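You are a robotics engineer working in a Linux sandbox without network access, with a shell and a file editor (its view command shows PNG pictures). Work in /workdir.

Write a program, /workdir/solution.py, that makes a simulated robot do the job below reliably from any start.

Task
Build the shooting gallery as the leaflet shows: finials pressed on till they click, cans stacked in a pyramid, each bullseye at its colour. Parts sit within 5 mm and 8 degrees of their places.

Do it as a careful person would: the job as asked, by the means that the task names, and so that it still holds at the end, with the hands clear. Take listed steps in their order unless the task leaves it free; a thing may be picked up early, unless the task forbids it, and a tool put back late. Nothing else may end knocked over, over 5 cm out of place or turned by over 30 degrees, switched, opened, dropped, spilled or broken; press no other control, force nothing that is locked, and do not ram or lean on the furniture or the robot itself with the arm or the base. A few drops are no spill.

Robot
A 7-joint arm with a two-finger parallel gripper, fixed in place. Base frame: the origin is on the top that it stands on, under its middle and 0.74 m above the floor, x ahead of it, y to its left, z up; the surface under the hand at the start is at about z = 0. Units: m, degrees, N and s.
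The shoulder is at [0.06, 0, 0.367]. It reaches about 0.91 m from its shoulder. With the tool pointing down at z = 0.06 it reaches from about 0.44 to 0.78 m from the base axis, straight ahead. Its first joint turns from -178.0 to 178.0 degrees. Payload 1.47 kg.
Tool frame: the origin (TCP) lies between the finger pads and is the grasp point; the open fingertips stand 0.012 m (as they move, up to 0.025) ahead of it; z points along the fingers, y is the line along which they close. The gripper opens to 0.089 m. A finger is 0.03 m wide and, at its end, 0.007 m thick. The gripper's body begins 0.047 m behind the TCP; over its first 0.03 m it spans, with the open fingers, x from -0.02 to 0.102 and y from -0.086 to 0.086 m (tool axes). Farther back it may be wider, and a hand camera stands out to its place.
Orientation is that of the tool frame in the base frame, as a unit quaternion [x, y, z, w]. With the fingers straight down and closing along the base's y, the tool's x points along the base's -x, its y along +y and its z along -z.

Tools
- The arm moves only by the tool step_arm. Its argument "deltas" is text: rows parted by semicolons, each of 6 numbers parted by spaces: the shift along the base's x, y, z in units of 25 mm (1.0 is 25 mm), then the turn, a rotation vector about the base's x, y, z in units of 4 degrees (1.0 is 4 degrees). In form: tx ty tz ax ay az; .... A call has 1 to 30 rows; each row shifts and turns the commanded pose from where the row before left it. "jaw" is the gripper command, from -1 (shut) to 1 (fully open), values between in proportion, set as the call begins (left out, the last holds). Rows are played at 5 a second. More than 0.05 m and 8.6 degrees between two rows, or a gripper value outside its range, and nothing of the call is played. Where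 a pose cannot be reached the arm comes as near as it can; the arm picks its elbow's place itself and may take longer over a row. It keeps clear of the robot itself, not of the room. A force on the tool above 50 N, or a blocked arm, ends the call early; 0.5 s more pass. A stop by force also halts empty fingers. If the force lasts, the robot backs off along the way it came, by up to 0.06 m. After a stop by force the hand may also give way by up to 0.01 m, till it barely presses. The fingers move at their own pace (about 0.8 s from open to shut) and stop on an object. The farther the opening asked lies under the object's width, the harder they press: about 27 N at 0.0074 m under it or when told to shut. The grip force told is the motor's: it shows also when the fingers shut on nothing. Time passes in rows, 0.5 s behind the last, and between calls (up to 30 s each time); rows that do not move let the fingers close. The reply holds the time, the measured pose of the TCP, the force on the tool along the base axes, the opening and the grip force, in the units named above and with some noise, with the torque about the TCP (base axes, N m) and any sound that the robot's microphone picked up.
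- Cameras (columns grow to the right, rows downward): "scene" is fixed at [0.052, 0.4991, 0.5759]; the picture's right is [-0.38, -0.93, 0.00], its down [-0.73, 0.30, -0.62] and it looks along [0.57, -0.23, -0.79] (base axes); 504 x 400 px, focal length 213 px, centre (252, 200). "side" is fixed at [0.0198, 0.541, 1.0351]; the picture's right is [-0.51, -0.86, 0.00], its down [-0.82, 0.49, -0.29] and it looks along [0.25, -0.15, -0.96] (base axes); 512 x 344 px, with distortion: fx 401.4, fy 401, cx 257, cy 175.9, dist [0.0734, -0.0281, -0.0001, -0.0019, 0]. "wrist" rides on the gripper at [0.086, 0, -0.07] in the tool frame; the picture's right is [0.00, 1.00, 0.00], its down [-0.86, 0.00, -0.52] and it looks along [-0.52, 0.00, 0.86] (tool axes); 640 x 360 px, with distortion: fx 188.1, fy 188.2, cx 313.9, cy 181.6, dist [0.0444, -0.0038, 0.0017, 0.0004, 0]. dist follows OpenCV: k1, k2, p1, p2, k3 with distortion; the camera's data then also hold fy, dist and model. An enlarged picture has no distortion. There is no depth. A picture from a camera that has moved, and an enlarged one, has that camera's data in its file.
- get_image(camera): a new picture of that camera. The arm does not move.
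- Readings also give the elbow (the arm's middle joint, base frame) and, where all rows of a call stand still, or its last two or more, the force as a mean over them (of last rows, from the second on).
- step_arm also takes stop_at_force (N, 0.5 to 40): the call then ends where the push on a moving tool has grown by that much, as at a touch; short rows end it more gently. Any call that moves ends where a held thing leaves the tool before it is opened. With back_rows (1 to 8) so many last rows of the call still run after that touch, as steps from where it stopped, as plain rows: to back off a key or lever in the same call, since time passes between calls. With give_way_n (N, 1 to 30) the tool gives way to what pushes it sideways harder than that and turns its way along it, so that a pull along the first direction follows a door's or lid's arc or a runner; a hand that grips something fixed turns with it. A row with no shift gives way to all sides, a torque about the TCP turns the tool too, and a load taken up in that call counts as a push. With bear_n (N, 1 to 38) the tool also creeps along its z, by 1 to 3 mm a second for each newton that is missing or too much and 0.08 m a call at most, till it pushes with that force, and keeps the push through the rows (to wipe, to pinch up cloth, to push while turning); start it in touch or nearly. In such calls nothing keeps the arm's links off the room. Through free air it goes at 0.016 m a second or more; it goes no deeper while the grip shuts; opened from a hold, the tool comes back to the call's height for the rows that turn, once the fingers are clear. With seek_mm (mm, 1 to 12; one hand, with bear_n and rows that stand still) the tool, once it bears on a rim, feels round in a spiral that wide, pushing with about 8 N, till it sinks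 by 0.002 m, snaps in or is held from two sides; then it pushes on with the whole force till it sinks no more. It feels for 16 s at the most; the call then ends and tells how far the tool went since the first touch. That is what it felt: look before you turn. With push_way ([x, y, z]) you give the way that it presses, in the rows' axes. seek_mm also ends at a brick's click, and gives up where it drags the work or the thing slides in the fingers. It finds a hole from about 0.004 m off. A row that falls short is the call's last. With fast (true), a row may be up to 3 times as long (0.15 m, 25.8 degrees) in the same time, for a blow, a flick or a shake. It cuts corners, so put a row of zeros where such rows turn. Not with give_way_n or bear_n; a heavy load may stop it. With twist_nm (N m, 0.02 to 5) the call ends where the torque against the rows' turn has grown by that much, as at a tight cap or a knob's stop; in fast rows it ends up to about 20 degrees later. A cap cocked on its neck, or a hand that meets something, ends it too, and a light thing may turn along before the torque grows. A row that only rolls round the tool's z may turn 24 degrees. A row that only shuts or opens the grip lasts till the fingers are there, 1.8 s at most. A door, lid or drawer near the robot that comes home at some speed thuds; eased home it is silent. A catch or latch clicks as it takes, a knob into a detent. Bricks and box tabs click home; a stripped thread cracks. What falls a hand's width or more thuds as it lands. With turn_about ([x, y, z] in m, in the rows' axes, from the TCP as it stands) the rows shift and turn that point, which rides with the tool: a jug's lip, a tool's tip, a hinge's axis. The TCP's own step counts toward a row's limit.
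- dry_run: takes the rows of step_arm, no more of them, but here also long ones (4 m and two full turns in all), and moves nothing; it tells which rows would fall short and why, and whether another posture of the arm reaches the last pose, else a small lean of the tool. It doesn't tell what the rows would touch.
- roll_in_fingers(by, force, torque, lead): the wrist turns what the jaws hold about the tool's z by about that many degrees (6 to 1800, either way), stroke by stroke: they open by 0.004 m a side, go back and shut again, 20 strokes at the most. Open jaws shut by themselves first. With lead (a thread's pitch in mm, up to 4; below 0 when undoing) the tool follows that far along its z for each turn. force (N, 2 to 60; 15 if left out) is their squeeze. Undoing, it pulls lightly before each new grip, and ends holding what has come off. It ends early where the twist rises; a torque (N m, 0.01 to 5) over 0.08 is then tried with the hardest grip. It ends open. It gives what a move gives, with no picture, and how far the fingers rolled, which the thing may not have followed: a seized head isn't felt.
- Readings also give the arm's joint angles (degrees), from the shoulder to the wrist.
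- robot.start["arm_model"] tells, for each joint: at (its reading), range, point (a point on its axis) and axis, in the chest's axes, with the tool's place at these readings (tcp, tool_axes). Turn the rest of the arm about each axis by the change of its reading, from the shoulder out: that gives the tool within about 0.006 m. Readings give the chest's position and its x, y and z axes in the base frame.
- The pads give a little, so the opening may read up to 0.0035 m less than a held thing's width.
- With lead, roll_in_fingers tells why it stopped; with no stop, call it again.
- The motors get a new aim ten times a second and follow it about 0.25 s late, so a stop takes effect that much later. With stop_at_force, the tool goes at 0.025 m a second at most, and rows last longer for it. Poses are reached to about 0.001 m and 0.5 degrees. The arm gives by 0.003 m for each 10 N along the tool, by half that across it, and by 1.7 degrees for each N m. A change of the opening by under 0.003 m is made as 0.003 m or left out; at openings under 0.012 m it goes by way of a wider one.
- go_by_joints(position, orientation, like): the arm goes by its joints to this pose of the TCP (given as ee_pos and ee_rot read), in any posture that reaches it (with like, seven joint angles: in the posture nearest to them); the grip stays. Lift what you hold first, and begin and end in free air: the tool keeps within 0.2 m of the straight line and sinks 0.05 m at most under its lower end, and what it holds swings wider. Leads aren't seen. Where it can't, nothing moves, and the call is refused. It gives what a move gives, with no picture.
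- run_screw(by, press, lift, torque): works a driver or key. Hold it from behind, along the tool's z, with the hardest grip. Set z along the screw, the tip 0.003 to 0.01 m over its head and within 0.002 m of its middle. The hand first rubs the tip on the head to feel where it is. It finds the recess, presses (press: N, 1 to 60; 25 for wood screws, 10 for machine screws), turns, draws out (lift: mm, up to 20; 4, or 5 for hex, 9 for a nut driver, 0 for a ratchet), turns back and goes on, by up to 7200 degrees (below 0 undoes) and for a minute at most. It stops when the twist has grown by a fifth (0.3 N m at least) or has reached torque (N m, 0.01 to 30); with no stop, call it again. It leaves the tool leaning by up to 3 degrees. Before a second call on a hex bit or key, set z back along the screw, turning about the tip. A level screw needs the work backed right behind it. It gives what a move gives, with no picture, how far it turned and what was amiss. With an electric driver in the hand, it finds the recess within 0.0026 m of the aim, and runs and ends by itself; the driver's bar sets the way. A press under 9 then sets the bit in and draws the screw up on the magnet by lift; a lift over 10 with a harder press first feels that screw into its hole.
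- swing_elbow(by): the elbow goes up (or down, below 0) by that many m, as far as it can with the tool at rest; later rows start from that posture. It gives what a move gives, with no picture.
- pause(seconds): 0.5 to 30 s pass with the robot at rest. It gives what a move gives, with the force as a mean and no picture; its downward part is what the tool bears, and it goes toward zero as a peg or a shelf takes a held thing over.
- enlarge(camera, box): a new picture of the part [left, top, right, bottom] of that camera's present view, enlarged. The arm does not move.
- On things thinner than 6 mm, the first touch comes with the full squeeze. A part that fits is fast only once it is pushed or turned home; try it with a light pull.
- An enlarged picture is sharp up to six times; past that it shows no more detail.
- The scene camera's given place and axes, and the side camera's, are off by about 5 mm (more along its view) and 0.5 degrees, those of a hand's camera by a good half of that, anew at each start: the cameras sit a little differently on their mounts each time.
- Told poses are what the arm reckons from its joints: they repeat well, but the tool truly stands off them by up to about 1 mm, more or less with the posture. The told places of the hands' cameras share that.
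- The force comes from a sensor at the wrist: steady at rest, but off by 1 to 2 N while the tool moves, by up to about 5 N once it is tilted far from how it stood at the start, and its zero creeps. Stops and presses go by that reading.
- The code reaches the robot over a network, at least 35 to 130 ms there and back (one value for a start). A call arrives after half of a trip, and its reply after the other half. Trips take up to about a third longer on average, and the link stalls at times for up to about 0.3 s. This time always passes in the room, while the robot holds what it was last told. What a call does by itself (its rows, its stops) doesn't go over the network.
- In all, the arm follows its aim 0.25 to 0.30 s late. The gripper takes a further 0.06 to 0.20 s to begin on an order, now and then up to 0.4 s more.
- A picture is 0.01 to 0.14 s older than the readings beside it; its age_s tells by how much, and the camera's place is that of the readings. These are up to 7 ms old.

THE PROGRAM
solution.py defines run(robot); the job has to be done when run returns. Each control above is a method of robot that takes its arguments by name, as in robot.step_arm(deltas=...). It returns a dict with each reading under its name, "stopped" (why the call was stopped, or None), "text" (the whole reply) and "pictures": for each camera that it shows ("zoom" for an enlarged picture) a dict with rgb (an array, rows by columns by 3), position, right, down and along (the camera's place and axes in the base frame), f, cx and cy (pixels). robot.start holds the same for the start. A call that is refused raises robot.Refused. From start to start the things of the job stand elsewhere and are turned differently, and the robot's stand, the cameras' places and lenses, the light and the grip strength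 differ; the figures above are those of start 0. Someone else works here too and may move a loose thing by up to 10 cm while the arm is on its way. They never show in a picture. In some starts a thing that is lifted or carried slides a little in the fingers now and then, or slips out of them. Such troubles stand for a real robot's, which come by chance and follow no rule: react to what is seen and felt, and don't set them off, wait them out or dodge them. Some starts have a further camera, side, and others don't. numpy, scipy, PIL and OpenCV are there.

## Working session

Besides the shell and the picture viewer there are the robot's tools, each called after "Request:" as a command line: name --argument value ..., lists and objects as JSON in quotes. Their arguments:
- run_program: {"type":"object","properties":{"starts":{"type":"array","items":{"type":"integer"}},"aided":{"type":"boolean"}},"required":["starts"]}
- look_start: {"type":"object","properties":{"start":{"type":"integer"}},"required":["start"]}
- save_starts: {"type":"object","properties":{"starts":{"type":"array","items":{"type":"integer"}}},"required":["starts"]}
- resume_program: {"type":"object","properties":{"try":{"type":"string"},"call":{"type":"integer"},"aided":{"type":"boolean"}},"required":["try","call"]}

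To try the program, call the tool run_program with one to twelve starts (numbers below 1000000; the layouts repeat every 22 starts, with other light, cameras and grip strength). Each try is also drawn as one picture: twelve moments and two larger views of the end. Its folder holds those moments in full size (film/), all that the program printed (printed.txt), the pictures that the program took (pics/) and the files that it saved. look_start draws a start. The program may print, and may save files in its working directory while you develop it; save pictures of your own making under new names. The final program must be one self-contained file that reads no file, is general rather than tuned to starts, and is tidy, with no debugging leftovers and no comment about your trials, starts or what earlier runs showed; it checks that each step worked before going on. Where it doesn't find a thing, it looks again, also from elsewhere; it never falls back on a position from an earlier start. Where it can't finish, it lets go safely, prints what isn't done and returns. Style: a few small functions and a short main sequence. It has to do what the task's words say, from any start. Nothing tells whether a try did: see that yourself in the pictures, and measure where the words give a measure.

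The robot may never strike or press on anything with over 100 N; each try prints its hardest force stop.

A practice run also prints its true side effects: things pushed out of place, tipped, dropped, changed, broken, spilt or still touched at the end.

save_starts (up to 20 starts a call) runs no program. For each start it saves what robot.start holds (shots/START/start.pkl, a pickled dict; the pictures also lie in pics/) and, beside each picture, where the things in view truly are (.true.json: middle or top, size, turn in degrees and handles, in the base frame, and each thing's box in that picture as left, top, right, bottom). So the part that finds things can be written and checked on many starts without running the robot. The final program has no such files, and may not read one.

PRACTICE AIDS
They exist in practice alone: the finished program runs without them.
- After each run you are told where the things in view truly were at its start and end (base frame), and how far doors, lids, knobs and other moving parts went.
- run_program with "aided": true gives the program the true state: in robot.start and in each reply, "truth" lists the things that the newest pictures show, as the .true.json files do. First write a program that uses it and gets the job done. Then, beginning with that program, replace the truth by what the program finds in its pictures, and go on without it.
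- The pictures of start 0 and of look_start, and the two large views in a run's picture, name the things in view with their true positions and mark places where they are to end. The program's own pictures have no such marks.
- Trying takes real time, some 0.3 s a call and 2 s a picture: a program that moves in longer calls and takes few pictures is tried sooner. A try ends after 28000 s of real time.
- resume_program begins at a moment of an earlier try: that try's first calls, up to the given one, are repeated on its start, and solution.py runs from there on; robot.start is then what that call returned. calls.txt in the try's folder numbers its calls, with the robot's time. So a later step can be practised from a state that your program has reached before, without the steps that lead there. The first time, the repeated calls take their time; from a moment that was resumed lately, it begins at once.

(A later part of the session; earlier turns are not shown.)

```bash
cd /workdir; grep -h "elbow" runs/015_start5/log.txt | head -12 | cut -c1-150; grep -c elbow runs/015*/log.txt; grep -h "  !" runs/015_start{2,5,13}/log.txt | cut -c1-170 | head -30; echo 4; sed -n '/plan finial/,/\[366\]/p' runs/015_start4/log.txt | grep -v "travel 0 0 1.0\|find \(can\|bulls\)\|elbow" | cut -c1-200 | head -40
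```

```text
[5] elbow [ -10.   -9.    0.  152.   -6.   36. -103.] [  -6.   -8.   -3.  152.   -1.   36. -107.] 11.4
[14] elbow [ -0. -10.   1. 152.   7.  36.  97.] [ -3.  -9.   3. 152.   1.  36. 101.] 23.1
[20] elbow [ 12. -52.   0. 173. -13.  48.  -1.] [ 21. -51.  -8. 173.  -6.  47.  -6.] 34.6
[22] elbow [ 34. -53. -16. 166. -14.  65. -96.] [  45.  -46.  -27.  166.   -0.   63. -108.] 41.6
[23] elbow [  20.  -46.   -2.  166.   -0.   63. -108.] [  31.  -43.  -12.  166.   11.   64. -118.] 42.8
[24] elbow [  19.  -43.    0.  166.   11.   64. -118.] [  24.  -42.   -5.  166.   16.   66. -122.] 43.8
[29] elbow [ 38. -33.  14. 163.  40.  29. -27.] [ 24. -30.  27. 164.  28.  26. -18.] 52.1
[30] elbow [ 49. -30.   2. 164.  28.  26. -18.] [ 34. -28.  15. 164.  15.  24. -10.] 53.2
[31] elbow [ 49. -28.   0. 164.  15.  24. -10.] [ 40. -28.   8. 165.   8.  23.  -4.] 54.2
[36] elbow [ 16. -18.   0. 156.   9.  24. -37.] [ 22. -17.  -5. 155.  19.  25. -44.] 60.0
[41] elbow [   2.  -16.   -9.  144.    4.   65. -142.] [   6.  -14.  -13.  144.   10.   66. -147.] 68.5
[42] elbow [  -7.  -14.    0.  144.   10.   66. -147.] [  -3.  -14.   -5.  144.   12.   66. -149.] 69.5
runs/015_start13/log.txt:164
runs/015_start2/log.txt:27
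runs/015_start4/log.txt:66
runs/015_start5/log.txt:52
[244]   ! step_arm {'heard': 'snap'}
[274]   ! step_arm {'heard': 'snap'}
[544]   ! step_arm {'the tool went since the first touch': '[-0.001, 0.0008, -0.0003]'}
[278]   ! step_arm {'heard': 'snap'}
[318]   ! step_arm {'heard': 'snap'}
[247]   ! step_arm {'heard': 'snap'}
[352]   ! step_arm {'out of reach, approached as far as the arm can': 'row 6 (row 6: the arm is stretched; short by 0.004 m and 3.0 degrees)'}
[353]   ! step_arm {'out of reach, approached as far as the arm can': 'row 1 (row 1: the arm is stretched; short by 0.004 m and 3.0 degrees)'}
[357]   ! step_arm {'out of reach, approached as far as the arm can': 'row 6 (row 6: the arm is stretched; short by 0.029 m and 0.0 degrees)'}
[358]   ! step_arm {'out of reach, approached as far as the arm can': 'row 1 (row 1: the arm is stretched; short by 0.031 m and 1.0 degrees)'}
[382]   ! step_arm {'out of reach, approached as far as the arm can': 'row 18 (row 18: joint 6, 7 at its end (1 is at the shoulder); short by'}
[384]   ! step_arm {'out of reach, approached as far as the arm can': 'row 1 (row 1: joint 6, 7 at its end (1 is at the shoulder); short by 0'}
[386]   ! step_arm {'out of reach, approached as far as the arm can': 'row 1 (row 1: joint 6, 7 at its end (1 is at the shoulder); short by 0'}
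[396]   ! step_arm {'out of reach, approached as far as the arm can': 'row 6 (row 6: the arm is stretched; short by 0.028 m and 3.0 degrees)'}
[398]   ! step_arm {'out of reach, approached as far as the arm can': 'row 1 (row 1: the arm is stretched; short by 0.038 m and 4.0 degrees)'}
[400]   ! step_arm {'out of reach, approached as far as the arm can': 'row 6 (row 6: the arm is stretched; short by 0.011 m and 4.0 degrees)'}
[402]   ! step_arm {'out of reach, approached as far as the arm can': 'row 1 (row 1: the arm is stretched; short by 0.006 m and 2.0 degrees)'}
[404]   ! step_arm {'out of reach, approached as far as the arm can': 'row 5 (row 5: the arm is stretched; short by 0.013 m and 1.0 degrees)'}
[406]   ! step_arm {'out of reach, approached as far as the arm can': 'row 1 (row 1: the arm is stretched; short by 0.033 m and 3.0 degrees)'}
[408]   ! step_arm {'out of reach, approached as far as the arm can': 'row 5 (row 5: the arm is stretched; short by 0.013 m and 1.0 degrees)'}
[410]   ! step_arm {'out of reach, approached as far as the arm can': 'row 1 (row 1: the arm is stretched; short by 0.041 m and 2.0 degrees)'}
[412]   ! step_arm {'out of reach, approached as far as the arm can': 'row 5 (row 5: the arm is stretched; short by 0.019 m and 5.0 degrees)'}
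[414]   ! step_arm {'out of reach, approached as far as the arm can': 'row 1 (row 1: the arm is stretched; short by 0.01 m and 3.0 degrees)'}
[416]   ! step_arm {'out of reach, approached as far as the arm can': 'row 5 (row 5: the arm is stretched; short by 0.013 m and 0.0 degrees)'}
[419]   ! step_arm {'out of reach, approached as far as the arm can': 'row 1 (row 1: the arm is stretched; short by 0.033 m and 2.0 degrees)'}
[421]   ! step_arm {'out of reach, approached as far as the arm can': 'row 5 (row 5: the arm is stretched; short by 0.027 m and 1.0 degrees)'}
[424]   ! step_arm {'out of reach, approached as far as the arm can': 'row 1 (row 1: the arm is stretched; short by 0.033 m and 1.0 degrees)'}
[426]   ! step_arm {'out of reach, approached as far as the arm can': 'row 5 (row 5: the arm is stretched; short by 0.013 m and 3.0 degrees)'}
[428]   ! step_arm {'out of reach, approached as far as the arm can': 'row 1 (row 1: the arm is stretched; short by 0.012 m and 3.0 degrees)'}
[430]   ! step_arm {'out of reach, approached as far as the arm can': 'row 5 (row 5: the arm is stretched; short by 0.027 m and 1.0 degrees)'}
4
[221] plan finial white rest 0 cost 1.1 grip [  0.   0.   6.   0.   0. 150.] pick [255. 169.   6.] yaw 40 tilt 0 roll 0 193 seat
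[228] sight finial [-0.08  0.01  0.42  0.   -0.    0.  ] 0.99 [np.float64(0.51), np.float64(0.5)]
[232] closed 20.8 [-0.11  0.23  0.06] [0.6, 0.6, 1.0] [-0.09, 0.09, 0.01] 23.9
[233] lifted 20.8 [0.4, 0.4, 0.7] [-0.07, 0.06, 0.01]
[238] in hand [-0.01  0.   -0.26 -0.04  0.07  0.  ] [0.91, 0.92, 0.92]
[238] site [-0.29  0.02 -0.02] 0.94
[242] lined up [-0.18 -0.34  0.43  0.02  0.29  0.02]
[243] lowered [-0.62 -0.06  1.43  0.18  0.01  0.02] [0.2, 0.7, 1.1] [-0.1, 0.05, 0.01] 20.8 True
[249] pressed 16 [-3.92  2.18  1.13  0.23  0.41 -0.23] [-0.6, 1.6, 15.3] 0.0 
[250]   ! step_arm {'heard': 'snap'}
[250] pressed 24 [-4.74  2.82  0.04  0.55  1.16 -0.34] [-1.0, 2.1, 31.5] 0.0 snap
[257] sight finial [-0.13 -0.12  0.84 -0.38 -0.12  0.  ] 0.9 []
[257] RESULT finial white [-0.42 -0.1   0.82 -0.38 -0.12  0.  ]
[257] Trouble with the white finial: there is no way to grip it
[296] find finial white 1.00 rest 1 [-348.  239.  -11.    0.    0.  -75.] 1:1.00 1:0.78 1:0.70 rivals 3
[296] plan finial white rest 1 cost 8.3 grip [ -7.8   0.   -2.  -46.6   0.  173.9] pick [-350.  251.    7.] yaw 88 tilt 61 roll 10 0 [-230.  -175.    -0.5]
[299]   ! step_arm {'out of reach, approached as far as the arm can': 'row 10 (row 10: the arm is stretched; short by 0.019 m and 4.0 degrees'}
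[302]   ! step_arm {'out of reach, approached as far as the arm can': 'row 1 (row 1: the arm is stretched; short by 0.028 m and 4.0 degrees)'}
[303] sight finial [ 0.38 -0.04  0.05 -0.    0.   -0.66] 1.0 [np.float64(0.43), np.float64(0.61), np.float64(0.56)]
[304]   ! dry_run {'would fall short': 'row 1, 2, 3, 4, 5 (row 1: the arm is stretched; short by 0.021 m and 1'}
[304] Trouble with the white finial: there is no way to grip it
[306]   ! step_arm {'out of reach, approached as far as the arm can': 'row 6 (row 6: the arm is stretched; short by 0.009 m and 2.0 degrees)'}
[309]   ! step_arm {'out of reach, approached as far as the arm can': 'row 1 (row 1: the arm is stretched; short by 0.019 m and 3.0 degrees)'}
[313]   ! step_arm {'out of reach, approached as far as the arm can': 'row 5 (row 5: the arm is stretched; short by 0.005 m and 4.0 degrees)'}
[317]   ! step_arm {'out of reach, approached as far as the arm can': 'row 1 (row 1: the arm is stretched; short by 0.007 m and 6.0 degrees)'}
[345]   ! step_arm {'out of reach, approached as far as the arm can': 'row 1 (row 1: joint 6, 7 at its end (1 is at the shoulder); short by 0'}
[347]   ! step_arm {'out of reach, approached as far as the arm can': 'row 1 (row 1: joint 6, 7 at its end (1 is at the shoulder); short by 0'}
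[352]   ! step_arm {'out of reach, approached as far as the arm can': 'row 7 (row 7: the arm is stretched; short by 0.016 m and 2.0 degrees)'}
[354]   ! step_arm {'out of reach, approached as far as the arm can': 'row 1 (row 1: joint 6 at its end (1 is at the shoulder); short by 0.03'}
[362]   ! step_arm {'out of reach, approached as far as the arm can': 'row 6 (row 6: joint 6 at its end (1 is at the shoulder); short by 0.02'}
[364]   ! step_arm {'out of reach, approached as far as the arm can': 'row 1 (row 1: joint 6 at its end (1 is at the shoulder); short by 0.03'}
[365] inspect bullseye blue -273 36 0:0.80 0:0.77
[365] find finial white 1.00 rest 1 [-348.  240.  -11.    0.    0.  -76.] 1:1.00 1:0.93 1:0.89 rivals 4
[365] Trouble with the white finial: there is no way to grip it
```

```bash
cd /workdir; sed -n '/plan finial/,/\[590\]/p' runs/015_start13/log.txt | grep -v "travel 0 0 1.0\|find \(can\|bulls\)\|elbow\|lined" | cut -c1-200 | head -100
```

```text
[222] plan finial white rest 0 cost 0.8 grip [  0.   0.   6.   0.   0. 140.] pick [283. 113.   6.] yaw 90 tilt 0 roll 0 179 seat
[228] sight finial [-0.06  0.82  0.14  0.   -0.    0.  ] 1.0 [np.float64(0.39), np.float64(0.61), np.float64(0.21), np.float64(0.61)]
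[233] closed 20.9 [ 0.11  0.3  -0.23] [0.2, -0.2, 0.7] [0.02, 0.0, 0.02] 19.6
[234] lifted 20.9 [0.0, 0.1, 0.1] [-0.01, -0.01, 0.0]
[239] in hand [ 0.06 -0.07  0.09 -0.03  0.05  0.  ] [0.92, 0.93, 0.94]
[239] site [-0.05 -0.07 -0.01] 0.95
[241] lowered [-1.53  0.79  2.16  0.41  0.26 -0.34] [0.1, -0.1, 1.2] [0.05, -0.01, 0.0] 20.9 True
[247]   ! step_arm {'heard': 'snap'}
[247] pressed 16 [-2.63  2.19  0.6   0.56  0.53  0.13] [-0.8, 0.4, 2.1] 0.0 snap
[254] sight finial [-0.13 -0.08  0.25 -0.32 -0.28  0.  ] 0.94 []
[254] RESULT finial white [-0.17 -0.15  0.24 -0.32 -0.28  0.  ]
[254] plan finial white rest 1 cost 5.2 grip [ -4.4   0.   -4.2 -76.1  -0.  163.1] pick [-362.  210.    4.] yaw -165 tilt 41 roll -10 12 [-270.  -175.    -0.5]
[259] sight finial [-0.19  1.02  0.06 -0.    0.   -2.67] 0.49 [np.float64(0.42), np.float64(0.32), np.float64(0.47), np.float64(0.34)]
[266] closed 19.4 [-0.58  0.38 -0.17] [0.3, 0.1, -0.1] [0.01, -0.02, -0.04] 19.9
[267] lifted 19.4 [0.3, 0.1, 0.1] [0.0, -0.01, -0.03]
[267] travel 0 60 0.99 16.0 [-274.51 -175.     34.39]
[273] in hand [ 0.18 -0.11  1.13 -0.01 -0.01 -0.01] [0.51, 0.53, 0.56]
[278] lowered [ 0.3  -0.09 -0.07  0.1   0.23 -0.04] [0.2, 0.3, 1.0] [-0.01, 0.04, -0.03] 19.4 True
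[280] plan finial white rest 1 cost 5.8 grip [  2.2   3.8   3.4 -15.7  27.2  58.6] pick [-267. -175.    4.] yaw 180 tilt 60 roll 0 229 seat
[285] sight finial [-1.01 -0.35  0.33 -0.   -0.    2.56] 0.71 []
[292] closed 20.5 [-0.32  0.59 -0.83] [0.2, -0.4, -0.3] [0.07, -0.09, 0.07] 20.0
[293] lifted 20.5 [0.6, -0.1, 0.0] [0.05, -0.02, 0.03]
[299] in hand [-0.05  0.03 -0.16 -0.01  0.   -0.  ] [0.72, 0.74, 0.76]
[299] site [ 0.15  0.5  -0.06] 0.94
[304] lowered [-0.25  0.86 10.13 -0.08 -0.07 -0.1 ] [0.2, -0.4, 0.1] [0.1, -0.01, 0.09] 20.1 True
[306] in hand [-0.03  0.02 -0.08 -0.02  0.02 -0.  ] [0.68, 0.68, 0.67]
[306] site [-0.18  0.41 -0.04] 0.93
[310] lowered [-0.05  0.47 10.03 -0.1  -0.06 -0.1 ] [-0.2, -0.1, 1.0] [0.05, -0.02, 0.08] 20.1 True
[312] in hand [-0.02 -0.01  0.76 -0.03  0.02 -0.  ] [0.69, 0.68, 0.7]
[312] site [-0.07  0.12 -0.02] 1.0
[317] lowered [ 0.39  0.14 10.41 -0.31 -0.11  0.1 ] [0.0, 0.1, 1.0] [0.04, 0.01, 0.09] 20.1 True
[319] in hand [ 0.   -0.01  0.06 -0.01  0.01 -0.  ] [0.7, 0.72, 0.71]
[319] site [ 0.14  0.32 -0.04] 1.0
[321] lowered [ 0.04  0.11 11.22 -0.38 -0.    0.08] [0.0, 0.0, 1.0] [0.01, 0.0, 0.07] 20.1 True
[323] in hand [ 0.01 -0.01 -0.02 -0.02  0.02 -0.  ] [0.7, 0.71, 0.74]
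[323] site [-0.02  0.6  -0.06] 1.0
[327] lowered [-0.36  0.02 10.22 -0.11 -0.2   0.19] [0.0, -0.3, 1.2] [0.08, -0.01, 0.08] 20.1 True
[329] in hand [-0.03  0.02  0.12 -0.01 -0.02 -0.  ] [0.69, 0.68, 0.77]
[329] site [ 0.02  0.57 -0.06] 0.94
[331] lowered [-0.16 -0.05 11.47 -0.    0.23  0.07] [-0.2, -0.3, 1.0] [0.06, -0.02, 0.07] 20.1 True
[344] Trouble with the white finial: it does not go in
[352]   ! step_arm {'out of reach, approached as far as the arm can': 'row 6 (row 6: the arm is stretched; short by 0.004 m and 3.0 degrees)'}
[353]   ! step_arm {'out of reach, approached as far as the arm can': 'row 1 (row 1: the arm is stretched; short by 0.004 m and 3.0 degrees)'}
[357]   ! step_arm {'out of reach, approached as far as the arm can': 'row 6 (row 6: the arm is stretched; short by 0.029 m and 0.0 degrees)'}
[358]   ! step_arm {'out of reach, approached as far as the arm can': 'row 1 (row 1: the arm is stretched; short by 0.031 m and 1.0 degrees)'}
[382]   ! step_arm {'out of reach, approached as far as the arm can': 'row 18 (row 18: joint 6, 7 at its end (1 is at the shoulder); short by'}
[384]   ! step_arm {'out of reach, approached as far as the arm can': 'row 1 (row 1: joint 6, 7 at its end (1 is at the shoulder); short by 0'}
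[386]   ! step_arm {'out of reach, approached as far as the arm can': 'row 1 (row 1: joint 6, 7 at its end (1 is at the shoulder); short by 0'}
[396]   ! step_arm {'out of reach, approached as far as the arm can': 'row 6 (row 6: the arm is stretched; short by 0.028 m and 3.0 degrees)'}
[398]   ! step_arm {'out of reach, approached as far as the arm can': 'row 1 (row 1: the arm is stretched; short by 0.038 m and 4.0 degrees)'}
[400]   ! step_arm {'out of reach, approached as far as the arm can': 'row 6 (row 6: the arm is stretched; short by 0.011 m and 4.0 degrees)'}
[402]   ! step_arm {'out of reach, approached as far as the arm can': 'row 1 (row 1: the arm is stretched; short by 0.006 m and 2.0 degrees)'}
[404]   ! step_arm {'out of reach, approached as far as the arm can': 'row 5 (row 5: the arm is stretched; short by 0.013 m and 1.0 degrees)'}
[406]   ! step_arm {'out of reach, approached as far as the arm can': 'row 1 (row 1: the arm is stretched; short by 0.033 m and 3.0 degrees)'}
[407] inspect finial white -243 246 1:0.17 1:0.16 1:0.14 1:0.14 1:0.14
[408]   ! step_arm {'out of reach, approached as far as the arm can': 'row 5 (row 5: the arm is stretched; short by 0.013 m and 1.0 degrees)'}
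[410]   ! step_arm {'out of reach, approached as far as the arm can': 'row 1 (row 1: the arm is stretched; short by 0.041 m and 2.0 degrees)'}
[412]   ! step_arm {'out of reach, approached as far as the arm can': 'row 5 (row 5: the arm is stretched; short by 0.019 m and 5.0 degrees)'}
[414]   ! step_arm {'out of reach, approached as far as the arm can': 'row 1 (row 1: the arm is stretched; short by 0.01 m and 3.0 degrees)'}
[416]   ! step_arm {'out of reach, approached as far as the arm can': 'row 5 (row 5: the arm is stretched; short by 0.013 m and 0.0 degrees)'}
[419]   ! step_arm {'out of reach, approached as far as the arm can': 'row 1 (row 1: the arm is stretched; short by 0.033 m and 2.0 degrees)'}
[420] inspect finial white -237 235 1:0.13 1:0.11 1:0.10 1:0.10 1:0.10
[421]   ! step_arm {'out of reach, approached as far as the arm can': 'row 5 (row 5: the arm is stretched; short by 0.027 m and 1.0 degrees)'}
[424]   ! step_arm {'out of reach, approached as far as the arm can': 'row 1 (row 1: the arm is stretched; short by 0.033 m and 1.0 degrees)'}
[426]   ! step_arm {'out of reach, approached as far as the arm can': 'row 5 (row 5: the arm is stretched; short by 0.013 m and 3.0 degrees)'}
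[428]   ! step_arm {'out of reach, approached as far as the arm can': 'row 1 (row 1: the arm is stretched; short by 0.012 m and 3.0 degrees)'}
[430]   ! step_arm {'out of reach, approached as far as the arm can': 'row 5 (row 5: the arm is stretched; short by 0.027 m and 1.0 degrees)'}
[432]   ! step_arm {'out of reach, approached as far as the arm can': 'row 1 (row 1: the arm is stretched; short by 0.04 m and 2.0 degrees)'}
[433] inspect finial white -253 263 1:0.19 1:0.19 1:0.19 1:0.19 1:0.19
[439]   ! step_arm {'out of reach, approached as far as the arm can': 'row 2 (row 2: the arm is stretched; short by 0.01 m and 0.0 degrees)'}
[441]   ! step_arm {'out of reach, approached as far as the arm can': 'row 1 (row 1: the arm is stretched; short by 0.029 m and 0.0 degrees)'}
[449] inspect finial white -261 -180 1:0.55 1:0.53 1:0.53 1:0.50 1:0.50
[449] find finial white 0.55 rest 1 [-261. -177.  -10.    0.    0. -149.] 1:0.53 1:0.53 1:0.50 rivals 6
[449] plan finial white rest 1 cost 3.6 grip [ -1.2   0.2   8.2  85.6  -7.5 148.2] pick [-260. -176.   -1.] yaw -149 tilt 30 roll 0 44 [-260.   -175.     -4.24]
[451]   ! step_arm {'out of reach, approached as far as the arm can': 'row 12 (row 12: joint 6 at its end (1 is at the shoulder); short by 0.'}
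[453]   ! step_arm {'out of reach, approached as far as the arm can': 'row 1 (row 1: the arm is stretched; short by 0.002 m and 6.0 degrees)'}
[455]   ! step_arm {'out of reach, approached as far as the arm can': 'row 1 (row 1: the arm is stretched; short by 0.004 m and 7.0 degrees)'}
[456] sight finial [ 1.65 -1.25  0.06 -0.   -0.   -8.96] 0.58 [np.float64(0.56), np.float64(0.53), np.float64(0.48), np.float64(0.54)]
[457]   ! dry_run {'would fall short': 'row 1, 2, 3, 4, 5, 6, 7, 8, 9 (row 1: the arm is stretched; short by 0'}
[457] plan finial white rest 1 cost 4.1 grip [ -0.1   0.    6.2  79.   -6.9 151.7] pick [-257. -175.    1.] yaw -158 tilt 35 roll 0 14 [-260.   -175.     -2.96]
[458]   ! step_arm {'out of reach, approached as far as the arm can': 'row 5 (row 5: the arm is stretched; short by 0.002 m and 7.0 degrees)'}
[460]   ! step_arm {'out of reach, approached as far as the arm can': 'row 1 (row 1: the arm is stretched; short by 0.005 m and 7.0 degrees)'}
[461] sight finial [ 0.16 -0.47  0.03 -0.   -0.   -2.56] 0.58 [np.float64(0.6), np.float64(0.53), np.float64(0.53), np.float64(0.49)]
[462]   ! dry_run {'would fall short': 'row 1, 2, 3, 4, 5, 6, 7, 8, 9 (row 1: the arm is stretched; short by 0'}
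[462] plan finial white rest 1 cost 0.6 grip [  7.    0.    6.5   0.  -90.    0. ] pick [-257. -175.   -6.] yaw -160 tilt 0 roll 0 158 [-250.  -175.    -0.5]
[463]   ! step_arm {'out of reach, approached as far as the arm can': 'row 15 (row 15: joint 6, 7 at its end (1 is at the shoulder); short by'}
[465]   ! step_arm {'out of reach, approached as far as the arm can': 'row 1 (row 1: joint 6, 7 at its end (1 is at the shoulder); short by 0'}
[466] sight finial [  0.57  -3.86  -0.71   0.     0.   -32.79] 0.62 [np.float64(0.5), np.float64(0.43), np.float64(0.56), np.float64(0.5)]
[467] plan finial white rest 1 cost 4.2 grip [ -1.2   0.2   8.2  85.6  -7.5 148.2] pick [-258. -175.   -1.] yaw 167 tilt 30 roll 0 13 [-260.   -175.     -4.24]
[468]   ! step_arm {'out of reach, approached as far as the arm can': 'row 5 (row 5: joint 6, 7 at its end (1 is at the shoulder); short by 0'}
[470]   ! step_arm {'out of reach, approached as far as the arm can': 'row 1 (row 1: joint 6, 7 at its end (1 is at the shoulder); short by 0'}
[471] sight finial [-0.3  -0.59 -0.05 -0.   -0.   -1.87] 0.6 [np.float64(0.55), np.float64(0.51), np.float64(0.52)]
[472]   ! dry_run {'would fall short': 'row 1, 2, 3, 4, 5 (row 1: joint 6, 7 at its end (1 is at the shoulder)'}
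[472] plan finial white rest 1 cost 0.6 grip [  7.    0.    6.5   0.  -90.    0. ] pick [-257. -176.   -7.] yaw 165 tilt 0 roll 0 158 [-250.  -175.    -0.5]
[479] sight finial [ 2.45 -0.21  0.22  0.    0.    8.84] 0.43 [np.float64(0.42), np.float64(0.4), np.float64(0.39)]
[479] Trouble with the white finial: it is not where it should be
[481]   ! step_arm {'out of reach, approached as far as the arm can': 'row 18 (row 18: joint 6 at its end (1 is at the shoulder); short by 0.'}
[486]   ! step_arm {'out of reach, approached as far as the arm can': 'row 1 (row 1: the arm is stretched; short by 0.005 m and 3.0 degrees)'}
[490]   ! step_arm {'out of reach, approached as far as the arm can': 'row 5 (row 5: joint 6 at its end (1 is at the shoulder); short by 0.00'}
[492]   ! step_arm {'out of reach, approached as far as the arm can': 'row 1 (row 1: the arm is stretched; short by 0.039 m and 1.0 degrees)'}
```

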